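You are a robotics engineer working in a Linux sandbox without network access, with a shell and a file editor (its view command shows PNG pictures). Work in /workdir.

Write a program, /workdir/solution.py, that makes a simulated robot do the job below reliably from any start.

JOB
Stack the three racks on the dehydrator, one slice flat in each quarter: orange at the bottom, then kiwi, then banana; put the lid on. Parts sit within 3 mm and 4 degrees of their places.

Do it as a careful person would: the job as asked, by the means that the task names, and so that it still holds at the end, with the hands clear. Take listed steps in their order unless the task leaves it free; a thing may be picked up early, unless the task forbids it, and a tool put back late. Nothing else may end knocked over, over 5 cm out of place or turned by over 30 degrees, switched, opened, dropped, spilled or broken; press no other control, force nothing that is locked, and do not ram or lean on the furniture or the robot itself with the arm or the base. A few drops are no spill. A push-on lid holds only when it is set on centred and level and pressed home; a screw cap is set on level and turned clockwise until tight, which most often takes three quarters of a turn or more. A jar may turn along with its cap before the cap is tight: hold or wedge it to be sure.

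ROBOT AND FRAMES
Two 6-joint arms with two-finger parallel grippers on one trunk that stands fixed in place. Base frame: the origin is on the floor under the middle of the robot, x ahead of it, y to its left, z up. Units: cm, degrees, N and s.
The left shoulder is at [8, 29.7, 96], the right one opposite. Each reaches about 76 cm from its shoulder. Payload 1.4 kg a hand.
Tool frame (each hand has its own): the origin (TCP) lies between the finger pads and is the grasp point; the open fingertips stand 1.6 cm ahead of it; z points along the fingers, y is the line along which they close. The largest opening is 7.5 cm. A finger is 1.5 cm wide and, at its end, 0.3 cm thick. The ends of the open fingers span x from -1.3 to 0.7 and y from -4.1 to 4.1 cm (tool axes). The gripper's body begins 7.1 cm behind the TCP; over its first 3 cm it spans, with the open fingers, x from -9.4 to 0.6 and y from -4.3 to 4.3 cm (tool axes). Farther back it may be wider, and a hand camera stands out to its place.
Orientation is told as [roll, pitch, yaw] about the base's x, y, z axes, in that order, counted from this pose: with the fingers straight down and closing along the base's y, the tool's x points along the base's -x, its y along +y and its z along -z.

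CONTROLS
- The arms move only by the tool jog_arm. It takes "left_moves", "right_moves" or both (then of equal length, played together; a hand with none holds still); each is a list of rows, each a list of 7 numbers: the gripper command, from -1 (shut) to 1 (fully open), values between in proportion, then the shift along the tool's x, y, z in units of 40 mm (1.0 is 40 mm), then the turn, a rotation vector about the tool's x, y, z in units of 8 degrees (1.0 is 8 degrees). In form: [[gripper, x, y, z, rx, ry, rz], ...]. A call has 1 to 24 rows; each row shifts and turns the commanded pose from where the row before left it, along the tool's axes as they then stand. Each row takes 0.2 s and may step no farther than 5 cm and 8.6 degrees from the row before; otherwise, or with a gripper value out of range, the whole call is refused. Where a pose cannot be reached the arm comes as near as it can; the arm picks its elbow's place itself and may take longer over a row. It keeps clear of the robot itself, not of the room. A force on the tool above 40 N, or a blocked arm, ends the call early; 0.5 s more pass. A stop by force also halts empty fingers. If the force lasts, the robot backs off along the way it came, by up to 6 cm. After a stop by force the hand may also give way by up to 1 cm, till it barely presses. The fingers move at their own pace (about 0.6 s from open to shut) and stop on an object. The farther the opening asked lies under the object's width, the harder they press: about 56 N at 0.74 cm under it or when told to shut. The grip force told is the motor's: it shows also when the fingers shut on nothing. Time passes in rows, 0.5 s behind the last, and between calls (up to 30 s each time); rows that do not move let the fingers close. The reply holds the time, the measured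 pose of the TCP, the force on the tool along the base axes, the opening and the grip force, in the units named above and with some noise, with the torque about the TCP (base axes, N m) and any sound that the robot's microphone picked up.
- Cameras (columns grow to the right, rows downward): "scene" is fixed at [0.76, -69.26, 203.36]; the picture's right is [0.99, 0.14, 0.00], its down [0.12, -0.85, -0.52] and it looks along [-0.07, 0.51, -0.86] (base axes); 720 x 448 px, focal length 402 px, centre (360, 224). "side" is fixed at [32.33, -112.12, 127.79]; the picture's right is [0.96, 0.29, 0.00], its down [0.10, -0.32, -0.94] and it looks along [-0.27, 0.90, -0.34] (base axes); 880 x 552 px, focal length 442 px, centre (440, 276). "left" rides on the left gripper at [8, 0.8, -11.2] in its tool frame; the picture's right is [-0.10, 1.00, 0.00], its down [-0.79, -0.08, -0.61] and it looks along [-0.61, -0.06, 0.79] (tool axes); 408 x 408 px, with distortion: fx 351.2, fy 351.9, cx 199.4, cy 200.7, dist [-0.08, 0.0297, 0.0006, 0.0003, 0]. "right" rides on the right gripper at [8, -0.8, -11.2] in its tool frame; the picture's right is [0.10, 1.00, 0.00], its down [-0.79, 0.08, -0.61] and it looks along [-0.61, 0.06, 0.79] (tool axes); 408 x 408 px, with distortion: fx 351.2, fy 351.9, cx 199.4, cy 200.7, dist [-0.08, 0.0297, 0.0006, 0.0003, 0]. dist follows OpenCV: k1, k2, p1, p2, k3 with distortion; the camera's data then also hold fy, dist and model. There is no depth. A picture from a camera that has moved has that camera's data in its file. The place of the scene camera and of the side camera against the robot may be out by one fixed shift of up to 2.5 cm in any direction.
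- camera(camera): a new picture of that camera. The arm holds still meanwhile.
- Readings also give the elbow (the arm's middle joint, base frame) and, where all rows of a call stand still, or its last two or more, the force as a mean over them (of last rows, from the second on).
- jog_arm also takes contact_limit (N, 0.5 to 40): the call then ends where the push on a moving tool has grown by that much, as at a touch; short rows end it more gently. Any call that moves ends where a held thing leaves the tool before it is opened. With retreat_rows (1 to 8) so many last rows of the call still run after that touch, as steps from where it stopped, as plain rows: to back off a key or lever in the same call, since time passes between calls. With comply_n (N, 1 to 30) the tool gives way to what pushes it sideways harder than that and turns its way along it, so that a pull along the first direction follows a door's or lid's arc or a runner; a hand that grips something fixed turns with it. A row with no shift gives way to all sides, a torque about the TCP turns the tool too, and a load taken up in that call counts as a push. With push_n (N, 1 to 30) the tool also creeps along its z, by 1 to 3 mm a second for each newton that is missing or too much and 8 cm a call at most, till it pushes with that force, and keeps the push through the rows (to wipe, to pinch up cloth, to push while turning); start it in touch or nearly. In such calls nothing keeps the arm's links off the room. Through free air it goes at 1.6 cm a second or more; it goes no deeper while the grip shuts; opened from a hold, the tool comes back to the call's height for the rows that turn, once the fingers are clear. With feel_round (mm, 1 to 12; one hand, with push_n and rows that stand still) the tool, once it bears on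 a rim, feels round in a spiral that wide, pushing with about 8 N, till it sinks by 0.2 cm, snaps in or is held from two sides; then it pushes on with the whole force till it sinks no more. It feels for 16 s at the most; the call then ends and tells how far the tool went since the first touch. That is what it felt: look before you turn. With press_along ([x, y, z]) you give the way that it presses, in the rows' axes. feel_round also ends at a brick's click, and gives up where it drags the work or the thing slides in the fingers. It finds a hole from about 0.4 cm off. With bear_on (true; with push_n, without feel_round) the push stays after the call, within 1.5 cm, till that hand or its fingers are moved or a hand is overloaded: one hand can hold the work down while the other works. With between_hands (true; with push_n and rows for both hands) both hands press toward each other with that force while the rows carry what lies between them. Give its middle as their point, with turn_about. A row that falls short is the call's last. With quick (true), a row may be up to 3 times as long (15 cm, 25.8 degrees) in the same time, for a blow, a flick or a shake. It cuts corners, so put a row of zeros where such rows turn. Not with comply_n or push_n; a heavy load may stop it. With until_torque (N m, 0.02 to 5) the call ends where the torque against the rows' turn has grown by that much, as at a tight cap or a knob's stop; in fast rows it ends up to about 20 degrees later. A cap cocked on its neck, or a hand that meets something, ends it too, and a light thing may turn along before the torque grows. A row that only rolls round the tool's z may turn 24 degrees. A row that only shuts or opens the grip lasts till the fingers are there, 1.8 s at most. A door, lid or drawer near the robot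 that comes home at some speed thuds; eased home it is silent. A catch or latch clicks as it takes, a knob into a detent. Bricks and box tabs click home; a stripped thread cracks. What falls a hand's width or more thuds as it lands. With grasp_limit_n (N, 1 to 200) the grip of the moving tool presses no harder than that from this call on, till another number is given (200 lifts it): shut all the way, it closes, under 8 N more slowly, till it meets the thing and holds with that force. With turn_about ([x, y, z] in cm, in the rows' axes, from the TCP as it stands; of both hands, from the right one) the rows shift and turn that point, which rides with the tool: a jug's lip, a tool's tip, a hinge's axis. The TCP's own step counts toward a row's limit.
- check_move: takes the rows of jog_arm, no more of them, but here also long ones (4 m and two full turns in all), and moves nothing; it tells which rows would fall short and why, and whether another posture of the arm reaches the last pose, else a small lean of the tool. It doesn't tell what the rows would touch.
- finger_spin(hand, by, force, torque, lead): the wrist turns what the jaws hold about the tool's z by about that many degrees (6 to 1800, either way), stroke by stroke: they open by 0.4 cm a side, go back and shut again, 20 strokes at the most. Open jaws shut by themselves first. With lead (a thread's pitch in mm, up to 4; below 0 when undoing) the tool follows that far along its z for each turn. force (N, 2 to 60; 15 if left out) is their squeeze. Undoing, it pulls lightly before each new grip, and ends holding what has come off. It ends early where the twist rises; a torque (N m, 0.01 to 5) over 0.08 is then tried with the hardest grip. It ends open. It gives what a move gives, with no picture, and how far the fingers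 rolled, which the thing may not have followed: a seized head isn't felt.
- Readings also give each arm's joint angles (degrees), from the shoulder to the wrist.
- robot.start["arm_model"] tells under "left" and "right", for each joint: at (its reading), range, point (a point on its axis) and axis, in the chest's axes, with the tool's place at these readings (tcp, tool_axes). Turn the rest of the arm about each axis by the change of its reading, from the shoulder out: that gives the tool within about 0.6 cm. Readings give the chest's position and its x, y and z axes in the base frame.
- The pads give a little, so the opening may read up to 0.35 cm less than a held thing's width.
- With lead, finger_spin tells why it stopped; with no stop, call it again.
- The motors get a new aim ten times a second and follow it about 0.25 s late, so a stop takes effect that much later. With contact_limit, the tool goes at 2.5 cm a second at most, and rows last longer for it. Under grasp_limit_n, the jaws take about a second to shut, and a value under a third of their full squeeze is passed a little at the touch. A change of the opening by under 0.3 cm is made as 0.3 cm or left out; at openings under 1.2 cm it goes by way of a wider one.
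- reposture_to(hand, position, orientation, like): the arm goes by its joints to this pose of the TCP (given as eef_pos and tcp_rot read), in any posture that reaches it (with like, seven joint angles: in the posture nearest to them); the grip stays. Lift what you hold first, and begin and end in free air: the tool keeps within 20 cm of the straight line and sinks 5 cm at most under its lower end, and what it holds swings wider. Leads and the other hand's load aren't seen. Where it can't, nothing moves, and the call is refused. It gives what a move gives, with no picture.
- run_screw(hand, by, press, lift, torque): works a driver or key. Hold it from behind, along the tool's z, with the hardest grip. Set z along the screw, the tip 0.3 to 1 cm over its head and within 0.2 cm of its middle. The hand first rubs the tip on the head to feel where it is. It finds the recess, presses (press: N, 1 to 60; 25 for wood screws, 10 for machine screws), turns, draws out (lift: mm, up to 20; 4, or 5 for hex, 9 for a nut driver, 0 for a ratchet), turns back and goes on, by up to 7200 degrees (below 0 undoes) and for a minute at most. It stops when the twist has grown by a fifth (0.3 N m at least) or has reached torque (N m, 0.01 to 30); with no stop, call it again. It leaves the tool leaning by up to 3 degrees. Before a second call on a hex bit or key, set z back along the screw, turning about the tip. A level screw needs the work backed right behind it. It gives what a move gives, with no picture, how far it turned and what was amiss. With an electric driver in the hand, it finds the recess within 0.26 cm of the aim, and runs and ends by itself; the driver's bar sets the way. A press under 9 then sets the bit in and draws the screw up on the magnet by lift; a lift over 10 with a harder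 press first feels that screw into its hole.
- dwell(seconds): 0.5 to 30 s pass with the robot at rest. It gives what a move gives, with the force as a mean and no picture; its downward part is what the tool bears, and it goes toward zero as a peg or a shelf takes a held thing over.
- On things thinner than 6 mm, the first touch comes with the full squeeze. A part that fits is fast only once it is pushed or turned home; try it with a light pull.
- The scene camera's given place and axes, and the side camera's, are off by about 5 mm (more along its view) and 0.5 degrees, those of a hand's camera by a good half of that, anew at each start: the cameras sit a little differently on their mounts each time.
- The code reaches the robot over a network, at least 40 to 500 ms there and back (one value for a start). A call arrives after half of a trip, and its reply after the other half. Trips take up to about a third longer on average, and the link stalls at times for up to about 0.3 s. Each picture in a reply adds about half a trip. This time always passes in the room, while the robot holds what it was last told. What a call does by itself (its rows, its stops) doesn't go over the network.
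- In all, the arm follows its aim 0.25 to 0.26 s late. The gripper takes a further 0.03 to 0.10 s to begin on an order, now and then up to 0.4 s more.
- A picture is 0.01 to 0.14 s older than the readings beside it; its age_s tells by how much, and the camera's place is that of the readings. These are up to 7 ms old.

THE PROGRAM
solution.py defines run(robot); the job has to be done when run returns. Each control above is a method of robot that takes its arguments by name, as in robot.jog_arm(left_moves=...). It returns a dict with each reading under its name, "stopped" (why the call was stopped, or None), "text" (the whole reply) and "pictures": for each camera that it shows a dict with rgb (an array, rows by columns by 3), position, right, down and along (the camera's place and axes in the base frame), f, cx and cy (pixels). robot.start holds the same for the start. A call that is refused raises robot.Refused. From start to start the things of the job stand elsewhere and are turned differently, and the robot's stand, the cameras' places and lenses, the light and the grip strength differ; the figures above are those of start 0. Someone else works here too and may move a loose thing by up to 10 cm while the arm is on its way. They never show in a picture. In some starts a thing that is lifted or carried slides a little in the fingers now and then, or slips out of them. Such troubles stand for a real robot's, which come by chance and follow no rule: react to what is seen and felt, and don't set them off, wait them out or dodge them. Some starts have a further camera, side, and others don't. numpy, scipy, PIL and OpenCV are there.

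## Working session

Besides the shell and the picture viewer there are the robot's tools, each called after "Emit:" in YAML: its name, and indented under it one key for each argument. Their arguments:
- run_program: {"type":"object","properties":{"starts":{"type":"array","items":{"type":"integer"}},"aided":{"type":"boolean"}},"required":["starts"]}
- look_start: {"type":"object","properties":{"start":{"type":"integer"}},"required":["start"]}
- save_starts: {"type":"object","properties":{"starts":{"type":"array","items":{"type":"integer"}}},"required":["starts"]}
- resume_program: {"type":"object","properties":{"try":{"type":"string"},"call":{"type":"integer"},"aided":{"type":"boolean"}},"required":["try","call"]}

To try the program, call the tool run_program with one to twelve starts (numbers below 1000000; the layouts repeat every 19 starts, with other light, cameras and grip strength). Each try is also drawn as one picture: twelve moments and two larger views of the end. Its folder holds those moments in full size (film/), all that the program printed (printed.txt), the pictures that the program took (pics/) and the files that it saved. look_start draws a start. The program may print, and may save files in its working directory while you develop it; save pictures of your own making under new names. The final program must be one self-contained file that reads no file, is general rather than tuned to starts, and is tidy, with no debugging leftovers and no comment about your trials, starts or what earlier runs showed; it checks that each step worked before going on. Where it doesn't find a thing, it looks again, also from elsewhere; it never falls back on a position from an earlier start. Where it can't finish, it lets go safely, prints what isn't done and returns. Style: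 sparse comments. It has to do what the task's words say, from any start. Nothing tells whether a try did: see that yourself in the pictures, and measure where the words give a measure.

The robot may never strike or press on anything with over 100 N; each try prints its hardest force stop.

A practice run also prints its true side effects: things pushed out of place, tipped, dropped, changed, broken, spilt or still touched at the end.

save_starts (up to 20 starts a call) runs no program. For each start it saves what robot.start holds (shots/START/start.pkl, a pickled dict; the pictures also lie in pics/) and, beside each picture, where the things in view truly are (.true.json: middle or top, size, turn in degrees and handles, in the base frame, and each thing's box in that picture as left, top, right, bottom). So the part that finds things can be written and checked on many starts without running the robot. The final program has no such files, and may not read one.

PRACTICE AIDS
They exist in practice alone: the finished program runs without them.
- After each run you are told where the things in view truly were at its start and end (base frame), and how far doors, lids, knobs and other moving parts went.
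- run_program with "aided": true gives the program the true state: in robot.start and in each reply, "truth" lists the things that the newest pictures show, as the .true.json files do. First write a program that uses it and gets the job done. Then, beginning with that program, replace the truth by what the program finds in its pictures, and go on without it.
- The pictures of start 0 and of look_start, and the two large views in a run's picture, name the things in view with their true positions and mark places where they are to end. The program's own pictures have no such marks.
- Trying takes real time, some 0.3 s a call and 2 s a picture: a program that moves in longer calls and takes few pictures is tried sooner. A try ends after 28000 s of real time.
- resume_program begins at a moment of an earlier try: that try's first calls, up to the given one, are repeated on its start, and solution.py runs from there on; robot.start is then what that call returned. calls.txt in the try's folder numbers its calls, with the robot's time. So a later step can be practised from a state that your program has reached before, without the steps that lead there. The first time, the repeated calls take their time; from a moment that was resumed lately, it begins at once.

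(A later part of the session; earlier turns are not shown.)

```bash
cd /workdir && cat src/job.py | head -420
```

```text
# ---------------------------------------------------------------- handling the parts

LAYERS = (Rack, None), (Rack, ORANGE), (Rack, KIWI), (Lid, BANANA)


class Job(Table):
    SEATS = {Base: 0.87, Rack: 3.3}

    def __init__(self, robot):
        super().__init__(robot)
        self.bays, self.filled, self.tolerance = [], set(), dict.fromkeys(FRUITS, 0.18)
        self.drag = np.zeros(3)

    # -- picking up

    def glimpse(self, part, view):
        """Whether a picture shows a part; what it shows is taken in."""
        before = part.sighting
        if isinstance(part.kind, Fruit):
            self.observe(view, part.centre.copy(), 12, keep=part)
        else:
            fit = self.sight(part, view, 11)
            if fit:
                self.update(part, fit)
        return part.sighting is not before

    def revisit(self, part, arm):
        """Looks for a part from farther off, and forgets it if it is not there."""
        for away, turned in ((22, 0), (28, 25), (20, -25)):
            self.face(arm, part.centre, away, turned=turned)
            if self.glimpse(part, arm.look()):
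                return True
        self.forget(part)
        self.hints.append((part.kind, part.centre))
        return False

    def forget(self, part):
        self.calibration.release(part)
        self.loose = [place for place in self.loose if place is not part]

    def approach(self, arm, part, hover, opening):
        """Goes to a pose near a part and makes sure that the part is still where it was."""
        planned, arm.opening = part.frame.copy(), opening
        self.go(arm, hover)
        at_hand = self.glimpse(part, arm.look())
        found = at_hand or self.revisit(part, arm)
        at_hand or note("unseen", part.kind.name)
        (far, angle), soft = distance(planned, part.frame), isinstance(part.kind, Fruit)
        if not found or far > (2.2 if soft else 1.0) or angle > 6:
            if soft and self.tray and not self.over_stack(planned[:3, 3]):
                self.review_tray()
            raise Trouble(f"the {part.kind.name} lies elsewhere")
        if not at_hand or far > 1.0:
            arm.opening = opening
            self.go(arm, part.frame @ inv(planned) @ hover)
            self.glimpse(part, arm.look())

    def close_on(self, arm, kind):
        if not isinstance(kind, Fruit):
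            # Jaws that start to shut from close by meet the part gently.
            arm.grip(kind.width + kind.ease, Arm.UNLIMITED)
            arm.grip(kind.width - kind.bite, kind.squeeze)
            return arm.holds()
        for deeper in (0, 0.12):
            arm.pinch(kind.width + kind.ease - deeper)
            if arm.holds():
                return True
            arm.grip(kind.width + 0.8)
        return False

    def take(self, move):
        arm, part, kind, opening = move.arm, move.part, move.part.kind, opening_for(move.part.kind, move.cramped)
        grasp = grasp_on(kind, np.eye(4), move.yaw, move.lean)
        self.mishaps.append(part.frame @ grasp)
        self.approach(arm, part, backed(part.frame @ grasp, RUN_IN), opening)
        frame = part.likely
        goal = frame @ grasp
        note("seen", kind.name, twist_between(part.frame, part.seen), check(part.seen, kind))
        if self.room(part, move.cramped and self.tray).way_in(arm, part.frame @ grasp, opening) < 0.07 or arm.margin(goal) < 0:
            raise Trouble(f"the hand cannot get at the {kind.name}")
        if self.room(part).clearance(arm, part.frame @ grasp, opening) < 0:
            # Close to the rim of the tray, only the upper edge of a slice can be gripped.
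            goal = shifted(goal, (-0.5 - kind.hold) * UP)
        arm.reach(backed(goal, 1.8), 0.2)
        arm.reach(goal, 0.12, step=0.6)
        note("at grasp", twist_between(arm.tool, goal), "lag", arm.lag, "F", arm.reply[f"{arm.hand}_ft_force"])
        held = inv(arm.tool) @ frame @ pose(turn(move.yaw if isinstance(kind, Fruit) else 0))
        held[1, 3] -= apply(held, kind.hold * UP)[1]
        arm.held = part, held
        if not self.close_on(arm, kind):
            arm.held = None
            arm.grip(max(opening, arm.gap + 0.3))
            arm.move(backed(goal, 4))
            raise Trouble(f"the fingers missed the {kind.name}")
        if not isinstance(kind, Fruit) and part.height == kind.origin and tilt(part.frame) < 3:
            self.bays.append(Place(kind, part.frame))
        self.forget(part)
        if arm.move(shifted(goal, 1.5 * UP), step=0.8) and (not arm.holds() or arm.move(shifted(goal, 1.5 * UP))):
            raise Trouble(f"the {kind.name} could not be lifted")
        if not arm.holds():
            self.measure_load(arm, arm.look())

    # -- putting down

    def measure_load(self, arm, view):
        """Finds how the part now sits in the fingers."""
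        part, held = arm.held
        guess, soft = arm.tool @ held, isinstance(part.kind, Fruit)
        if soft:
            fit = part.kind.measure(view, guess, arm.gap)
        else:
            fit = part.kind.measure(view, guess)
            fit = fit and fit.turned_toward(heading(guess[:3, 0]), part.kind.period)
        off = distance(guess, fit.frame)[0] if fit else math.inf
        note("load", *((fit.share, fit.count, twist_between(guess, fit.frame)) if fit else ("none",)), check(fit.frame if fit else guess, part.kind), arm.reply[f"{arm.hand}_grasp_force"])
        if not (soft and off < 1 or arm.holds()):
            raise Trouble(f"the {part.kind.name} slipped out")
        if off < 2:
            seen = arm.mount @ fit.local
            if soft:
                # A slice's distance from the camera is less sure than its bearing, and it swings level as it is set down.
                ray = seen[:3, 3] - arm.mount[:3, 3]
                ray /= np.linalg.norm(ray)
                seen = shifted(seen, -0.5 * ray * np.clip((seen - held)[:3, 3] @ ray, -0.3, 0.3))
                seen = pose(held[:3, :3], seen[:3, 3] + (held - seen)[:3, 2] * 0.4 * (distance(seen, held)[1] > 5))
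            arm.held = part, seen

    def put_yaw(self, arm, target):
        room, held = self.room(), inv(arm.held[1])
        yaws = range(0, 360, 5 if isinstance(target.kind, Fruit) else 90)
        worth, yaw = max((merit(room, arm, target.frame @ pose(turn(yaw)) @ held, target.opening, target.hover), yaw) for yaw in yaws)
        if not np.isfinite(worth):
            raise Trouble(f"the {target.kind.name} cannot be put down as it is held")
        return pose(turn(yaw))

    def put(self, arm, target):
        spin = self.put_yaw(arm, target)
        (self.lay if isinstance(target.kind, Fruit) else self.seat)(arm, target, spin)
        part, held = arm.held
        part.height, part.sighting, part.in_rack, part.fixes = target.place().height, None, None, 0
        part.put(arm.tool @ held)
        if isinstance(part.kind, Fruit):
            part.put(pose(None, target.centre))
            part.in_rack = target.local[:3, 3] if target.exact else None
        self.loose.append(part)
        arm.held = None
        arm.grip(target.opening)
        arm.move(shifted(arm.tool, (target.hover + 0.5) * UP), step=1.5, rest=1)

    def lay(self, arm, target, spin):
        part, frame = arm.held[0], target.frame
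        hover = shifted(frame @ spin @ inv(arm.held[1]), target.hover * UP)
        # The hand keeps on in one direction, so that the play of its joints is the same for the picture and the laying.
        bearing = heading(target.centre - arm.kin.foot)
        lead = turn(bearing) @ [-0.6, math.copysign(0.8, wrap(heading(part.centre - arm.kin.foot) - bearing)), 0]
        self.go(arm, shifted(hover, (2.5 * lead + UP) * target.exact))
        arm.move(shifted(hover, lead * target.exact), step=0.6, rest=1)
        view = arm.look()
        self.measure_load(arm, view)
        view.hide_slice(part.kind, arm.tool @ arm.held[1])
        before = target.centre
        if self.observe(view, before, 10) and target.exact:
            frame = levelled(self.top.seen @ target.local)
        note("rack", frame is not target.frame and twist_between(target.frame, frame))
        if apart(before, target.centre) > 1 or not Planner(self).is_free(target, part, 0):
            raise Trouble(f"the place for the {part.kind.name} has changed")
        goal = frame @ spin @ inv(arm.held[1])
        arm.reach(shifted(goal, (target.hover - 0.5) * UP), 0.3, step=0.6)
        arm.reach(shifted(goal, 0.7 * UP), 0.15)
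        arm.reach(shifted(goal, 0.15 * UP), 0.1, step=0.4)
        for _ in range(2 if target.exact else 0):
            miss = self.sight_over(arm, target)
            if not 0.08 < np.linalg.norm(miss) < 0.7:
                break
            goal = shifted(goal, (arm.tool - goal)[:3, 3] * [1, 1, 0] - miss)
            arm.reach(shifted(goal, 0.15 * UP), 0.06)
        note("at put", twist_between(arm.tool, goal), "F", arm.reply[f"{arm.hand}_ft_force"], told_near(arm.tool @ arm.held[1], target.kind))

    def sight_over(self, arm, target):
        """How far a held slice is to the side of its place, if one picture shows both."""
        view = arm.look()
        self.measure_load(arm, view)
        held = arm.tool @ arm.held[1]
        view.hide_slice(target.kind, held)
        rack = self.sight(self.top, view, 0)
        note("low", rack and rack.count, rack and (held - rack.frame @ target.local)[:3, 3] * 10)
        return (held - rack.frame @ target.local)[:3, 3] * [1, 1, 0] if rack else np.zeros(3)

    def seat(self, arm, target, spin):
        self.go(arm, shifted(target.frame @ spin @ inv(arm.held[1]), target.hover * UP))
        self.measure_load(arm, arm.look())
        goal = target.frame @ spin @ inv(arm.held[1])
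        arm.reach(shifted(goal, 1.3 * UP), 0.12)
        for limit in (6, 12, 18):
            if not arm.move(shifted(goal, 0.2 * UP), step=0.25, rest=1, contact_limit=limit):
                break
        if target.exact and arm.tool[2, 3] < goal[2, 3] + 0.45:
            arm.reach(shifted(goal, 0.2 * UP), 0.08)
        note("lower", twist_between(goal, arm.tool), arm.tool[2, 3] - goal[2, 3], "F", arm.reply[f"{arm.hand}_ft_force"])
        # The soft arm slides outward as it bears down.
        press = turn(heading(target.centre - arm.kin.foot)) @ [-0.07, 0, -0.1 if target.exact else -0.4]
        arm.move(shifted(goal, press), step=0.2, rest=1, contact_limit=6)
        note("lower", twist_between(goal, arm.tool), arm.tool[2, 3] - goal[2, 3], "F", arm.reply[f"{arm.hand}_ft_force"])
        self.measure_load(arm, arm.look())
        if target.exact and not self.sits(arm.tool @ arm.held[1], target.frame):
            raise Trouble(f"the {target.kind.name} did not go down")
        if target.exact and self.top.kind is Base:
            self.draw_base(arm)

    def draw_base(self, arm):
        """Slides the dehydrator closer, by the rack just set on it, no farther than its far quarters call for."""
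        base = self.top
        for _ in range(3):
            shifts = [self.inward(point, 59.7, 0, 12) for point in apply(base.frame, Rack.quarters)]
            wanted = max(shifts, key=np.linalg.norm)
            ways = [turn(heading(sum(shifts)) + aside)[:, 0] for aside in range(-45, 46, 5)]
            shift = max((way * Planner(self).free_run(base, way, np.linalg.norm(wanted) + 0.2) for way in ways),
                        key=lambda shift: shift @ sum(shifts))
            if np.linalg.norm(shift) < 0.9:
                return
            note("PULL base", shift, base.centre, told_near(base.frame, Base))
            start = arm.tool
            arm.haul(shift)
            self.calibration.release(base)
            base.sighting, base.frame = None, shifted(base.frame, (arm.tool - start)[:3, 3] * [1, 1, 0])
            self.drag = 0.11 * shift / np.linalg.norm(shift)
            self.measure_load(arm, arm.look())
            note("drawn", base.centre, told_near(base.frame, Base))

    def carry(self, move):
        note("MOVE", move.part.kind.name, move.arm.hand, move.merit, "lean", move.lean, move.part.centre, "to", move.target.centre, "cramped" * move.cramped, move.target.exact)
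        self.take(move)
        self.put(move.arm, move.target)
        self.mishaps.pop()

    def recover(self):
        """Frees the hands after a step that failed."""
        for arm in self.arms:
            if arm.held and arm.holds():
                part = arm.held[0]
                try:
                    arm.move(shifted(arm.tool, 2 * UP))
                    self.put(arm, Target(part.kind, part, np.eye(4), exact=False))
                except Trouble:
                    if arm.holds():
                        arm.move(pose(arm.tool[:3, :3], [*arm.tool[:2, 3], self.height + 1.5]), step=0.5, contact_limit=8)
            if arm.held:
                note("lost", arm.held[0].kind.name, arm.tool[:3, 3])
                self.lose(arm)
            for _ in range(3):
                if self.room().clearance(arm, arm.tool) < 2:
                    arm.rise(2.5)

    def lose(self, arm):
        """Notes where a part may have fallen; a large one counts as lying right below until it has been looked for."""
        part, frame = arm.held[0], levelled(arm.tool @ arm.held[1])
        self.hints += [(part.kind, point) for point in np.linspace(part.centre, frame[:3, 3], 4)]
        arm.held = None
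        arm.grip(arm.gap + 1.5)
        if not isinstance(part.kind, Fruit):
            while self.room().distances(apply(frame, shell(part.kind)) + 0.8 * UP).min() > 1:
                frame = shifted(frame, -0.2 * UP)
            self.loose.append(Place(part.kind, frame))

    def persist(self, step):
        """Repeats a step until it says that its work is done."""
        failures = 0
        for _ in range(45):
            try:
                if step():
                    return
                failures = 0
            except Trouble as trouble:
                note("TROUBLE", trouble)
                self.recover()
                failures += 1
                if failures == 9:
                    raise
        raise Trouble("too many tries failed")

    def account_for(self, kind, count, least):
        """Looks where parts were lost while some of a kind are missing, and everywhere if too few are left."""
        for part in self.all(kind):
            if not part.sighting and not isinstance(kind, Fruit):
                self.revisit(part, self.nearer_arm(part.centre))
        points = {tuple(np.round(point[:2] / 8)): point for lost, point in self.hints if lost is kind}
        self.hints = [hint for hint in self.hints if hint[0] is not kind]
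        for (away, turned), point in itertools.product(((26, 0), (32, 30), (26, -30)), reversed(points.values())):
            if len(self.all(kind)) < count:
                point = np.array([*point[:2], self.top.centre[2] if self.over_stack(point) else self.height + 1])
                arm = self.nearer_arm(point)
                self.face(arm, point, away, turned=turned)
                if isinstance(kind, Fruit):
                    self.observe(arm.look(), point, 18)
                else:
                    self.find_fallen(kind, arm.look(), point)
        self.search(kind, least)
        if len(self.all(kind)) < least:
            raise Trouble(f"no {kind.name} was found")

    # -- the racks and the lid

    def draw_closer(self, pull):
        arm, part, planned = pull.arm, pull.part, pull.part.centre.copy()
        note("PULL", part.kind.name, part.centre, (pull.end - pull.start)[:3, 3], tilt(pose(pull.start[:3, :3] @ FINGERS_DOWN)))
        self.mishaps.append(pull.start)
        self.approach(arm, part, shifted(backed(pull.start, 3), 3 * UP), CLAW)
        start, end = (shifted(tool, part.likely[:3, 3] - planned) for tool in (pull.start, pull.end))
        way = (end - start)[:3, 3] * [1, 1, 0] / apart(start[:3, 3], end[:3, 3])
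        if part.kind is not Lid:
            arm.reach(shifted(start, 2.2 * UP), 0.3)
            arm.reach(start, 0.2)
            arm.move(end, step=0.8, rest=1, contact_limit=20)
        else:
            press = pose(rot([0, math.radians(4), 0]), [1.9, 0, 0.3])
            arm.reach(shifted(start, 0.5 * UP), 0.2)
            arm.move(start, start @ press, end @ press, step=0.5, rest=1)
        note("pulled", arm.tool[:3, 3] - start[:3, 3], arm.reply[f"{arm.hand}_ft_force"])
        self.calibration.release(part)
        part.sighting, part.frame = None, shifted(part.frame, (arm.tool - start)[:3, 3] * [0.9, 0.9, 0])
        free = shifted(arm.tool, -0.6 * way * (part.kind is not Lid))
        arm.move(free, shifted(free, 3.5 * UP), step=1.5)
        if self.revisit(part, arm) and apart(planned, part.centre) > 1:
            self.mishaps.pop()
        note("drawn", part.centre - planned)

    def inward(self, point, easy, least, most):
        """The shift that brings a point within `easy` of the nearer arm."""
        foot = self.nearer_arm(point).kin.foot
        return turn(heading(foot - point))[:, 0] * np.clip(apart(foot, point) - easy, least, most)

    def sits(self, frame, seat):
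        """Whether a part in this pose has sunk into its seat all round."""
        rim = apply(inv(seat) @ frame, circle(HALF, 0, 4))
        note("sits", rim.mean(axis=0), rim[:, 2], told_near(frame, Rack), told_near(self.stack[0].frame, Base))
        return rim[:, 2].max() < 0.45 and np.linalg.norm(rim.mean(axis=0)) < 0.7

    def toward_axis(self):
        """A small shift from the middle of the top rack that keeps the stack plumb over the dehydrator."""
        lowest = next((place for place in self.stack if place.sighting), self.top)
        offset = apply(inv(self.top.frame), lowest.centre - self.drag * (lowest.kind is Rack)) * [1, 1, 0]
        return np.clip(offset, -0.17, 0.17) * (np.linalg.norm(offset) < 0.6)

    def add(self, kind, fruit):
        """One step toward the next rack or the lid, over a rack that is full of a fruit. True once it sits."""
        count = 4 - len(self.stack) if kind is Rack else 1
        self.account_for(kind, count, 0)
        if not any(self.over_stack(part.centre, 14) for part in self.all(kind)):
            if not fruit:
                self.check_top()
            elif not self.fill(fruit):
                return False
        self.account_for(kind, count, 1)
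        rise = self.SEATS[self.top.kind] + kind.origin - Rack.origin
        seat, planner = Target(kind, self.top, pose(None, rise * UP + self.toward_axis())), Planner(self)
        parts = sorted(self.all(kind), key=lambda part: apart(self.left.kin.foot, part.centre))
        for part in parts:
            if self.over_stack(part.centre, 14):
                part.height = seat.place().height
                if not self.revisit(part, self.left):
                    return False
                if self.sits(part.seen, self.top.seen @ seat.local):
                    self.loose = [place for place in self.loose if not self.over_stack(place.centre)]
                    self.stack.append(part)
                    return True
                parts = [part]
                break
        stops = [Target(kind, bay, pose(None, UP * (kind.origin - bay.height)), exact=False) for bay in self.bays]
        if self.tray and kind is Lid:
            play = np.maximum(Tray.half - HALF - 2, 0)
            stops += [Target(kind, self.tray, pose(None, [*share * play, kind.origin + Tray.floor]), exact=False) for share in (-1, 0, 1)]
        if self.over_stack(parts[0].centre, 14):
            move = planner.relay(parts[0], stops, [seat]) or planner.move(parts[0], seat)
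        else:
            move = best(planner.move(part, seat) for part in parts)
            if not move and kind is Lid:
                move = planner.relay(parts[0], stops, [seat])
        if move:
            self.carry(move)
            if move.target is not seat:
                self.revisit(move.part, self.nearer_arm(move.part.centre))
            return False
        pull = best(planner.pull(part, self.inward(part.centre, 56 if kind is Rack else 62, 5.5, 17.5)) for part in parts)
        if not pull:
            raise Trouble(f"the {kind.name} is out of reach")
        self.draw_closer(pull)
        return False

    # -- the slices

    def stops(self, fruit, support, spots, spacing):
        """Those spots on a support that are free and lie best for both arms, as places to hand a slice over."""
        points = apply(support.frame, spots)

        def distances(point):
            return np.linalg.norm((points - point)[:, :2], axis=1)

        cost = sum(np.maximum(distances(arm.kin.foot) - easy, 0) ** 2 for arm, easy in ((self.left, 45), (self.right, 56)))
        cost[self.room(support).elbow_room(points - fruit.origin * UP) < fruit.radius + spacing / 2] = math.inf
        stops = []
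        while len(stops) < 6 and np.isfinite(cost).any():
            stops.append(Target(fruit, support, pose(None, spots[cost.argmin()]), exact=False))
            cost[distances(stops[-1].centre) < spacing] = math.inf
        return stops

    def tray_stops(self, fruit):
        spans = [np.linspace(-half, half, round(4 * half)) for half in Tray.half - fruit.radius - 1.4]
        spots = np.array([[x, y, Tray.floor + fruit.origin] for x in spans[0] for y in spans[1]])
        return self.stops(fruit, self.tray, spots, 2) if self.tray else []

    def table_stops(self, fruit):
        """The table is sure to lie between the things that have stood on it."""
        feet = [apply(place.frame, shell(place.kind)) for place in (self.top, self.tray, *self.bays) if place]
        hull = cv2.convexHull(np.vstack(feet)[:, :2].astype(np.float32))
        spots = [[x, y, fruit.origin] for x in range(15, 70) for y in range(-35, 36)
                 if cv2.pointPolygonTest(hull, (x, y), True) > fruit.radius]
        return self.stops(fruit, Place(Tray, pose(None, self.height * UP)), np.array(spots), 3)
```

```bash
cd /workdir && sed -n 420,503p src/job.py; cat src/table.py
```

```text
    def fill(self, fruit):
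        """One step toward a full top rack. True once each quarter has its slice, flat in its middle."""
        middles = Rack.quarters + fruit.origin * UP + self.toward_axis() / 2
        quarters = [Target(fruit, self.top, pose(None, middle)) for middle in middles]

        def laid(within):
            return {quarter: part for quarter in quarters for part in self.all(fruit)
                    if np.linalg.norm(part.centre - quarter.centre) < within and tilt(part.seen) < 6}

        def anew(part, quarter):
            """A slice that is laid again tends to err as before, so it is aimed a little the other way."""
            miss = apply(inv(quarter.frame), part.centre) * [1, 1, 0]
            return Target(fruit, self.top, shifted(quarter.local, -0.35 * miss * (np.linalg.norm(miss) < 0.35)))

        self.filled.discard(fruit)
        self.account_for(fruit, 4, min(len(laid(1.0)) + 1, 4))
        done = laid(1.0)
        if len(done) == 4:
            self.check_top()
            note("FINAL", *[(part.centre - quarter.centre)[:2] * 10 for quarter, part in laid(1.0).items()])
            if len(self.all(fruit)) < 4:
                return False
            done = laid(self.tolerance[fruit])
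            if len(done) == 4:
                self.filled.add(fruit)
                self.tolerance[fruit] = max(self.tolerance[fruit], 0.25)
                return True
            self.tolerance[fruit] = min(self.tolerance[fruit] + 0.015, 0.3)
        planner = Planner(self)
        empty = [quarter for quarter in quarters if quarter not in done]
        parts = [part for part in self.all(fruit) if part not in done.values()]
        strays = [part for part in parts if self.over_stack(part.centre)]
        if strays:
            move = best(planner.move(part, anew(part, quarter)) for part in strays for quarter in empty)
        else:
            moves = [[planner.move(part, quarter) for quarter in empty] for part in parts]
            scores = np.array([[move.merit if move else -5 for move in row] for row in moves]).reshape(len(parts), len(empty))
            move = best(moves[i][j] for i, j in zip(*optimize.linear_sum_assignment(-scores)))
        for enough, find_stops, planner in ((3, self.tray_stops, planner), (2.4, self.table_stops, planner),
                                            (-5, self.tray_stops, Planner(self, cramped=True))):
            if not move or move.merit < enough and not strays:
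                stops = find_stops(fruit)
                move = best([move, *(planner.relay(part, stops, empty) for part in strays or parts)])
        if not move:
            for part in parts:
                self.revisit(part, self.nearer_arm(part.centre))
            raise Trouble(f"no {fruit.name} slice can be brought to its quarter")
        self.carry(move)
        if not self.glimpse(move.part, move.arm.look()):
            note("unseen after put")
            self.revisit(move.part, move.arm)
        note("laid", (move.part.centre - move.target.centre) * 10, "true", true_offset(move.part.frame, fruit), move.part.fixes)
        return False

    # -- the whole job

    def do(self):
        self.persist(self.survey)
        for kind, fruit in LAYERS:
            self.persist(functools.partial(self.add, kind, fruit))

    def undone(self):
        for kind, fruit in LAYERS[max(len(self.stack) - 1, 0):]:
            if fruit and fruit not in self.filled:
                yield f"the {fruit.name} slices"
            yield f"the {kind.name} over the {fruit.name if fruit else Base.name}"

    def withdraw(self):
        for arm in self.arms:
            self.park(arm)
        return True


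def run(robot):
    job = Job(robot)
    try:
        job.do()
    except Trouble as trouble:
        print(f"Stopped because {trouble}. Not done: {', '.join(job.undone())}.")
    try:
        job.persist(job.withdraw)
    except Trouble as trouble:
        print(f"The arms are not parked because {trouble}.")


# ---------------------------------------------------------------- knowing where things are

class Table:
    """What the robot knows about the table, and the looking that keeps it up to date."""

    USUAL_HEIGHTS = (74, 78, 70, 82, 66)
    NEAR, FAR = np.array([29, 25, 0]), np.array([47, 23, 17])

    def __init__(self, robot):
        self.left, self.right = self.arms = [Arm(robot, hand) for hand in ("left", "right")]
        self.calibration = Calibration(self.arms, float(self.USUAL_HEIGHTS[0]))
        self.stack, self.loose, self.hints, self.mishaps, self.tray = [], [], [], [], None
        self.shots = {arm: [(robot.start["pictures"][arm.hand], arm.read, arm.gap)] for arm in self.arms}
        self.given_mounts = {arm: arm.mount for arm in self.arms}
        for arm in self.arms:
            self.find_mount(arm)

    @property
    def height(self):
        return self.calibration.table

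    @property
    def top(self):
        return self.stack[-1]

    def all(self, kind):
        return [place for place in self.loose if place.kind is kind]

    def slices(self):
        return [place for place in self.loose if isinstance(place.kind, Fruit)]

    def room(self, *without):
        places = self.stack[-1:] + self.loose + [self.tray]
        return Room([place for place in places if place and place not in without], self.height)

    def over_stack(self, point, half=HALF):
        return np.abs(apply(inv(self.top.frame), point)[:2]).max() < half

    def find_mount(self, arm):
        mount, share = find_mount([shot[0] for shot in self.shots[arm]], self.given_mounts[arm], Arm.OPEN)
        note("mount", arm.hand, share, mount[:3, 3] - self.given_mounts[arm][:3, 3])
        if share > 0.4:
            arm.mount = mount

    # -- moving about

    def station(self, arm, swivel, out, up, lean):
        return pose(turn(swivel), arm.kin.foot * [1, 1, 0]) @ tool_pose((out, 0, self.height + up), 0, lean)

    def park(self, arm):
        goal = self.station(arm, 50 if arm is self.left else -50, 27, 25, 0)
        if distance(arm.tool, goal)[0] > 4:
            self.travel(arm, self.room().route(arm, goal))

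    def travel(self, arm, path):
        """Follows a route, feeling its way where it passes close to things."""
        room, arm.lag = self.room(), np.zeros(6)
        grip = {} if arm.held else {"grasp_limit_n": Arm.UNLIMITED}
        for tight, stretch in itertools.groupby(path, lambda tool: room.clearance(arm, tool) < 1.5):
            if arm.move(*stretch, step=3.3, rest=1, **grip, **({"contact_limit": 20} if tight else {})):
                raise Trouble(f"the {arm.hand} arm was stopped on its way")
        arm.aim = between(arm.aim, arm.read, 0.3)

    def go(self, arm, goal):
        path = self.room().route(arm, goal)
        self.park(self.right if arm is self.left else self.left)
        self.travel(arm, path)

    def face(self, arm, point, away, **how):
        """Brings a hand's camera to look at a point."""
        room, arm.opening = self.room(), Arm.OPEN
        for tool in itertools.islice(room.viewpoints(arm, point, away, **how), 6):
            try:
                path = room.route(arm, tool)
            except Trouble:
                continue
            self.park(self.right if arm is self.left else self.left)
            return self.travel(arm, path)
        raise Trouble(f"the {arm.hand} camera finds no view")

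    def nearer_arm(self, point):
        return min(self.arms, key=lambda arm: apart(arm.kin.foot, point))

    # -- measuring the square parts

    def sight(self, place, view, within=3.0):
        """Measures a part near where it is thought to be."""
        def guesses():
            yield place.seen
            for _, frame in spot(place.kind, view, place.centre, within)[:4]:
                yield frame

        view = copy.copy(view)
        for other in self.slices():
            if apart(other.centre, place.centre) < 13 and other.centre[2] > place.centre[2]:
                view.hide_slice(other.kind, other.seen)
        others = [other for other in self.all(place.kind) + self.stack if other is not place and other.kind is place.kind]
        for guess in guesses():
            fit = place.kind.measure(view, guess)
            if (fit and abs(fit.frame[2, 3] - place.centre[2]) < (7 if place.kind is Base else 2.5)
                    and all(np.linalg.norm((other.centre - fit.frame[:3, 3]) / [5, 5, 1.6]) > 1 for other in others)):
                return fit.turned_toward(place.yaw, 90)
        return None

    def learn(self, place, fit):
        place.sighting = fit.view.arm, fit.view.read, fit.local
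        self.calibration.add(place, fit)
        self.arrange_slices()

    def update(self, place, fit):
        """Takes in a sighting of a part that may lie on something else."""
        if tilt(fit.frame) < 3 and -0.8 < fit.frame[2, 3] - self.height - place.height < 0.5:
            return self.learn(place, fit)
        self.calibration.release(place)
        place.sighting, place.frame = (fit.view.arm, fit.view.read, fit.local), fit.frame
        note("askew", place.kind.name, fit.frame[:3, 3], tilt(fit.frame))

    def find_fallen(self, kind, view, point):
        """Looks round a point for a part that lies on the table or on anything else."""
        for height in (0, 2, 4.5, self.top.height + self.top.kind.top):
            place = Place(kind, pose(None, [*point[:2], self.height + height + kind.origin]))
            fit = self.sight(place, view, 15)
            if fit:
                self.loose.append(place)
                return self.update(place, fit)

    def observe(self, view, centre, half, keep=None):
        """Updates the slices round a point and what they lie on. Gives the fit of the top of the stack, if any."""
        fit = self.over_stack(centre) and self.sight(self.top, view, 11)
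        if fit:
            self.learn(self.top, fit)
        else:
            self.trace_tray(view)
        self.notice_slices(view, centre, half, keep=keep, rack=fit)
        return fit

    def check_top(self):
        """Measures the top of the stack, from elsewhere too until it and each slice in it have shown."""
        before, fit = {place: place.fixes for place in self.slices()}, None
        for away, turned, slant in ((24, 0, 0), (30, 25, 10), (20, -25, 15), (26, -10, -10)):
            self.face(self.left, self.top.centre, away, turned=turned, slant=slant)
            fit = self.observe(self.left.look(), self.top.centre, HALF + 2) or fit
            unseen = [place for place in self.slices() if self.over_stack(place.centre) and place.fixes <= before.get(place, 0)]
            if fit and not unseen:
                return
        if not fit:
            raise Trouble(f"the {self.top.kind.name} on top cannot be seen")
        note("forget unseen", *(place.centre for place in unseen))
        self.loose = [place for place in self.loose if place not in unseen]

    # -- the first survey

    def sweep(self, arm, swivels, ring):
        arm.opening = Arm.OPEN
        for swivel in swivels:
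            self.go(arm, self.station(arm, swivel, *ring))
            self.shots[arm].append(arm.shoot())
            yield arm.view(*self.shots[arm][-1])

    def spread(self, view, height):
        """The middle of the patch of table that a picture shows."""
        return np.array([*(view.frame[:3, 3] + 30 * view.frame[:3, 2])[:2], self.height + height])

    def find_base(self):
        views = itertools.chain((arm.view(*self.shots[arm][0]) for arm in self.arms),
                                self.sweep(self.left, (-25, 0, 25, 50, -50), (33, 25, 8)),
                                self.sweep(self.right, (25, 0, -25), (33, 25, 8)))
        for view in views:
            for height in self.USUAL_HEIGHTS:
                centre = self.spread(view, Base.origin + height - self.height)
                for _, guess in spot(Base, view, centre, 28, least=0.45)[:2]:
                    fit = Base.measure(view, guess)
                    if fit and tilt(fit.frame) < 12:
                        self.calibration.table = fit.frame[2, 3] - Base.origin
                        self.stack = [Place(Base, fit.frame)]
                        return self.learn(self.stack[0], fit)
        raise Trouble("the dehydrator was not found")

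    def calibrate(self, arm, count):
        base, good = self.stack[0], 0
        for away, turned, slant in ((27, 0, 0), (22, 35, 10), (30, -35, 20), (20, 0, 25), (32, 15, 0), (25, -15, 30)):
            self.face(arm, base.centre, away, turned=turned, slant=slant)
            self.shots[arm].append(arm.shoot())
            fit = self.sight(base, arm.view(*self.shots[arm][-1]), 11)
            note("base", arm.hand, *((fit.share, fit.count, twist_between(base.frame, fit.frame)) if fit else ()))
            if fit:
                good += 1
                arm.cast = arm.cast * Base.cast(fit) ** (count / 4 / good)
                self.learn(base, fit)
            if good == count:
                break
        if not good:
            raise Trouble(f"the {arm.hand} camera cannot measure the dehydrator")
        self.find_mount(arm)
        self.calibration.solve()

    def is_free(self, point):
        """Whether a square part could stand there, within reach and clear of the known ones."""
        squares = [place for place in self.stack[-1:] + self.loose if not isinstance(place.kind, Fruit)]
        return (apart(self.nearer_arm(point).kin.foot, point) < 88
                and all(apart(place.centre, point) > 16 for place in squares))

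    def gather(self, kind, views):
        """Finds parts of a kind in wide views. Gives the points that these leave in doubt, the likeliest first."""
        fits, doubtful = [], []
        for view in views:
            for score, guess in spot(kind, view, self.spread(view, kind.origin + 0.1), 30, least=0.33)[:4]:
                fit = self.is_free(guess[:3, 3]) and kind.measure(view, guess)
                if fit and tilt(fit.frame) < 6 and abs(fit.frame[2, 3] - guess[2, 3]) < 2.5:
                    fits.append(fit)
                else:
                    doubtful.append((score, guess[:3, 3]))
        for fit in sorted(fits, key=lambda fit: -fit.count * fit.share):
            if self.is_free(fit.frame[:3, 3]):
                note("found", kind.name, fit.share, fit.count, fit.frame[:3, 3], tilt(fit.frame))
                self.loose.append(Place(kind, fit.frame))
                self.learn(self.loose[-1], fit)
        return [point for _, point in sorted(doubtful, key=lambda entry: -entry[0])]

    def collect(self, kind, count, views):
        """Gathers parts from wide views, and looks straight at doubtful points while some are missing."""
        tried = []
        for point in self.gather(kind, views):
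            if len(self.all(kind)) < count and len(tried) < 5 and self.is_free(point) and all(apart(point, t) > 6 for t in tried):
                tried.append(point)
                arm = self.nearer_arm(point)
                share = np.clip((apart(arm.kin.foot, point) - 38) / 25, 0, 1.25)
                note("doubt", kind.name, point)
                self.gather(kind, self.sweep(arm, [heading(point - arm.kin.foot)], self.NEAR + share * (self.FAR - self.NEAR)))

    def scan(self, arm, shift=0):
        swivels = (np.arange(-25, 80, 25) if arm is self.left else np.arange(25, -30, -25)) + shift
        return [*self.sweep(arm, swivels, self.FAR), *self.sweep(arm, swivels[::-1], self.NEAR)]

    def search(self, kind, count):
        """Sweeps the table again, from other places than before, until enough parts of a kind are known."""
        for arm, shift in ((self.left, 12), (self.right, -12), (self.left, -30), (self.right, 20)):
            if len(self.all(kind)) >= count:
                return
            views = self.scan(arm, shift)
            if isinstance(kind, Fruit):
                for view in views:
                    self.notice_slices(view, self.spread(view, 0), 26, forget=False)
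            else:
                self.collect(kind, count, views)

    def survey(self):
        self.find_base()
        for arm, count in zip(itertools.cycle(self.arms), (4, 4, 1, 2, 2, 2, 2)):
            if not self.calibration.ties_arms(self.top):
                self.calibrate(arm, count)
        self.collect(Rack, 3, self.scan(self.left))
        self.collect(Lid, 1, self.scan(self.right) + [self.left.view(*shot) for shot in self.shots[self.left]])
        views = [arm.view(*shot) for arm in self.arms for shot in self.shots[arm]]
        self.find_tray(views)
        for view in views:
            self.notice_slices(view, self.spread(view, 0), 26, forget=False)
        return True

    # -- the tray and the slices

    def find_tray(self, views):
        frame = spot_tray(views, np.array([*self.top.centre[:2], self.height]), 60)
        if frame is not None:
            self.tray = Place(Tray, frame)
            for view in views:
                self.trace_tray(view)
            note("tray", self.tray.centre, self.tray.yaw, twist_between(frame, self.tray.frame))

    def trace_tray(self, view):
        if self.tray:
            self.tray.frame[2, 3] = self.height
            fit = Tray.measure(view, self.tray.frame)
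            if fit:
                self.tray.put(fit.frame)

    def review_tray(self):
        """Finds the tray and what lies on it anew."""
        former, views = self.tray, []
        for point in apply(former.frame, [[x, 0, 1] for x in (-13, 13, 0)]):
            arm = self.nearer_arm(former.centre)
            self.face(arm, point, 32)
            views.append(arm.look())
        self.find_tray(views)
        if apart(former.centre, self.tray.centre) > 1:
            carried = [place for place in self.slices() if (abs(apply(inv(former.frame), place.centre)) < [*Tray.half, 4]).all()]
            self.loose = [place for place in self.loose if place not in carried]
        for view in views:
            self.notice_slices(view, self.tray.centre, 22)

    def arrange_slices(self):
        for place in self.slices():
            if place.in_rack is None:
                place.frame[:3, 3] = *place.seen[:2, 3], self.height + place.height
            else:
                place.frame[:3, 3] = apply(self.top.frame, place.in_rack)

    def slices_in(self, fruit, view, centre, half):
        """Measures the slices of a fruit on the table, the tray and the top rack. Gives their fits and heights."""
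        eye, room, guesses, found = view.frame[:3, 3], Room([self.top], self.height), [], []
        in_rack = self.top.kind is Rack and self.over_stack(centre, HALF + half)
        for floor in (Tray.floor, self.top.height) if in_rack else (Tray.floor,):
            for _, guess in spot_slices(fruit, view, np.array([*centre[:2], self.height + floor + fruit.origin]), half):
                around = view.colours(apply(guess, circle(fruit.radius + 1.0, -fruit.origin)))
                bare = floor == Tray.floor and Tray.colour(around / 255).sum() < 0.25 * len(around)
                if self.over_stack(guess[:3, 3]) == (floor > Tray.floor):
                    guesses.append(shifted(guess, -UP * floor * bare))
        for guess in guesses + [place.frame.copy() for place in self.all(fruit) if view.shows(place.centre[None])]:
            point, away = guess[:3, 3], np.linalg.norm(guess[:3, 3] - eye)
            if away > 48 or room.hides(eye, point) or any(apart(point, other) < 1.4 * fruit.radius for other in found):
                continue
            fit = fruit.measure(view, guess)
            rise = fit.frame[2, 3] - point[2] if fit else math.inf
            if abs(rise) < 2.5:
                found.append(fit.frame[:3, 3])
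                propped = away < 30 and rise > (0 if tilt(fit.frame) > 6 else 0.035 * away)
                yield fit, point[2] - self.height + rise * propped

    def must_show(self, place, view):
        """Whether a slice could not be missed in a picture."""
        eye, radius = view.frame[:3, 3], place.kind.radius
        away = np.linalg.norm(eye - place.centre)
        return (away < min(40, 2.1 * (eye[2] - place.centre[2])) and view.shows(apply(place.frame, circle(radius + 0.5, 0)))
                and not Room([self.top], self.height).hides(eye, place.centre, 0.6 * radius))

    def notice_slices(self, view, centre, half, forget=True, keep=None, rack=None):
        """Updates the loose slices from a picture; `rack` is the fit of the top rack in it."""
        for fruit in FRUITS:
            missed = [place for place in self.all(fruit) if forget and place is not keep and place.in_rack is None
                      and abs(place.centre - centre)[:2].max() < half - 1 and self.must_show(place, view)]
            for fit, height in self.slices_in(fruit, view, centre, half):
                point = np.array([*fit.frame[:2, 3], self.height + height])
                twins = [place for place in self.all(fruit) if np.linalg.norm(place.centre - point) < 1.4 * fruit.radius]
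                place = twins[0] if twins else Place(fruit, pose(None, point))
                if not twins:
                    self.loose.append(place)
                if forget or not place.sighting or np.linalg.norm(fit.eye) < np.linalg.norm(place.sighting[2][:3, 3]):
                    place.sighting, place.height = (view.arm, view.read, fit.local), height
                if rack and self.over_stack(point):
                    place.fix(on_ray(rack.eye, (inv(rack.local) @ fit.local)[:3, 3], height - self.top.height + 0.025))
                elif not twins or apart(point, place.centre) > 0.6:
                    place.in_rack = None
                missed = [other for other in missed if other is not place]
            for place in missed:
                note("forget", fruit.name, place.centre)
            self.hints += [(fruit, place.centre) for place in missed]
            self.loose = [place for place in self.loose if place not in missed]
        self.arrange_slices()
```

```bash
cd /workdir && cat n1.py; cat src/exp22.py; cat mk.sh; cat ed.py; cat src/dbg.py
```

```text
from ck import *
import glob
np.set_printoptions(precision=1,suppress=True,linewidth=200)
cks=sorted(glob.glob('runs/034_start88/ck*.pkl'),key=lambda p:int(p.split('ck')[-1][:-4])); job=load_ck(cks[1]); print(cks[1],job.top.centre,job.height); F=job.top.frame.copy()
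for dx in (-3,0,2,4):
    job.top.frame=shifted(F,[dx,0,0]); seat=Target(Rack,job.top,pose(None,.87*UP)); P=Planner(job)
    for a in job.arms: print(dx,a.hand,P.merits(a,seat,None).max(1)[5:])
job.top.frame=F
for p in job.all(Rack): print(p.centre,Planner(job).merits(job.left,p,None).max(1)[5:])
print(LEANS[5:])

RESUME='/workdir/runs/030_start3/ck72.pkl'
def EXP(job):
    job.persist(functools.partial(job.add, Rack, None))
#!/bin/bash
cd /workdir; ./build.sh kin see models parts find arm room table plan job dbg "$@"
def sub(f,a,b,n=1):
    f=f if '/' in f else 'src/'+f+('' if f.endswith('.py') else '.py')
    s=open(f).read(); assert s.count(a)>=1,(f,a); open(f,'w').write(s.replace(a,b) if n==0 else s.replace(a,b,n))
def cut(f,a,b,new):
    f='src/'+f+'.py'; s=open(f).read(); i=s.index(a); j=s.index(b,i) if b else len(s); open(f,'w').write(s[:i]+new+s[j:])


import pickle, traceback
LOG, MEAS, THINGS = [], [], []
CLOCK = [0.0, 0, 0]
np.set_printoptions(precision=2, suppress=True, linewidth=200)

def note(*a):
    out = []
    for x in a:
        if isinstance(x, np.ndarray) and x.shape == (6,): x = np.concatenate([x[:3] * 10, np.degrees(x[3:])]).round(1)
        out.append('%.2f' % x if isinstance(x, (float, np.floating)) else str(x))
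    open('notes.txt', 'a').write('[%d %.0f p%d] ' % (CLOCK[1], CLOCK[0], CLOCK[2] - 1) + ' '.join(out) + '\n')

class Spy:
    def __init__(self, robot):
        self.r = robot; self.start = robot.start; self.Refused = robot.Refused; LOG.append(('start', {}, robot.start))
    def __getattr__(self, name):
        def call(**kw):
            r = getattr(self.r, name)(**kw); CLOCK[1] += 1; CLOCK[0] = r.get('time', CLOCK[0]); kept = r
            if name == 'camera':
                p = r['pictures'][kw['camera']]; cv2.imwrite('p%d.png' % CLOCK[2], np.asarray(p['rgb'])[..., ::-1])
                kept = {**r, 'pictures': {kw['camera']: {**p, 'rgb': 'p%d.png' % CLOCK[2]}}}
            LOG.append((name, kw, kept))
            if r.get('stopped') and 'as much as was asked' not in r['stopped']: note('STOP', r['stopped'])
            sound = [l for l in r.get('text', '').split('\n') if 'sound' in l or 'hear' in l or 'microphone' in l]
            if sound: note('SOUND', *sound)
            if name == 'camera': CLOCK[2] += 1
            return r
        return call

def dump():
    pickle.dump(LOG, open('log.pkl', 'wb')); pickle.dump(MEAS, open('meas.pkl', 'wb'))

def truth_near(frame, kind):
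    name = 'base' if kind is Base else 'lid' if kind is Lid else kind.name
    ts = [t for t in LOG[-1][2].get('truth', []) if name in t['name']]
    return min(ts, key=lambda t: np.linalg.norm(np.array(t['centre']) - frame[:3, 3]), default=None)

def told_near(frame, kind):
    t = truth_near(frame, kind)
    return t and 'T%s %d t%d' % (t['centre'], t['yaw'] % 90, t['tilt'])

def check(frame, kind):
    t = truth_near(frame, kind)
    return t and 'err%s t%d' % (((frame[:3, 3] - [*t['centre'][:2], (t['foot_top_z'][0] + t['foot_top_z'][1] - t['size'][2]) / 2 + kind.origin]) * 10).round(), t['tilt'])

def true_offset(frame, kind):
    t, r = truth_near(frame, kind), truth_near(frame, Rack)
    return t and r and ((turn(-r['yaw']) @ (np.array(t['centre']) - r['centre']))[:2], t['tilt'], round(t['foot_top_z'][0] - r['foot_top_z'][0], 1))

def spy_measure(owner, kind_of):
    inner = owner.__dict__['measure']; inner = getattr(inner, '__func__', inner)
    def measure(self, view, guess, *a, **k):
        fit = inner(self, view, guess, *a, **k)
        MEAS.append(dict(kind=self.name, pic=CLOCK[2] - 1, frame=view.frame, guess=guess, free=np.packbits(view.free), cast=getattr(view, 'arm').cast, kw=k, sig=float(view.gray[:9, :9].sum()),
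                         fit=fit and (fit.frame, fit.share, fit.count, getattr(fit, 'lead', None))))
        return fit
    owner.measure = measure if owner is Fruit else classmethod(measure)
for _k in (Rack, Lid, Fruit): spy_measure(_k, None)

import io
NAMES = dict(Base=Base, Rack=Rack, Lid=Lid, Tray=Tray, Place=Place, Arm=Arm, Calibration=Calibration, Kinematics=Kinematics, Job=Job, ORANGE=ORANGE, KIWI=KIWI, BANANA=BANANA)
class Saver(pickle.Pickler):
    def persistent_id(self, o):
        if isinstance(o, Spy): return 'robot'
        return next((k for k, v in NAMES.items() if v is o), None)
class Loader(pickle.Unpickler):
    def persistent_load(self, k): return NAMES[k]
def checkpoint(job):
    shots, job.shots = job.shots, {a: [] for a in job.arms}
    Saver(open('ck%d.pkl' % CLOCK[1], 'wb')).dump(job); job.shots = shots; note('ck')
_persist = Job.persist
def persist(self, step, *a, **k):
    def both(): checkpoint(self); return step()
    return _persist(self, both, *a, **k)
Job.persist = persist
RESUME, EXP = None, None

def run(robot):
    robot = NAMES['robot'] = Spy(robot)
    try:
        job = Loader(open(RESUME, 'rb')).load() if RESUME else Job(robot)
        try:
            if EXP: EXP(job)
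            elif RESUME:
                CLOCK[1] = int(RESUME.split('ck')[-1][:-4])
                for kind, fruit in LAYERS[len(job.stack) - 1:]: job.persist(functools.partial(job.add, kind, fruit))
            else: job.do()
            note('DONE')
        except Trouble as t:
            note('GAVE UP', t); print('gave up', t)
        for arm in job.arms: job.park(arm)
    except Exception:
        note(traceback.format_exc()); print(traceback.format_exc()[-300:])
    finally:
        dump()
```

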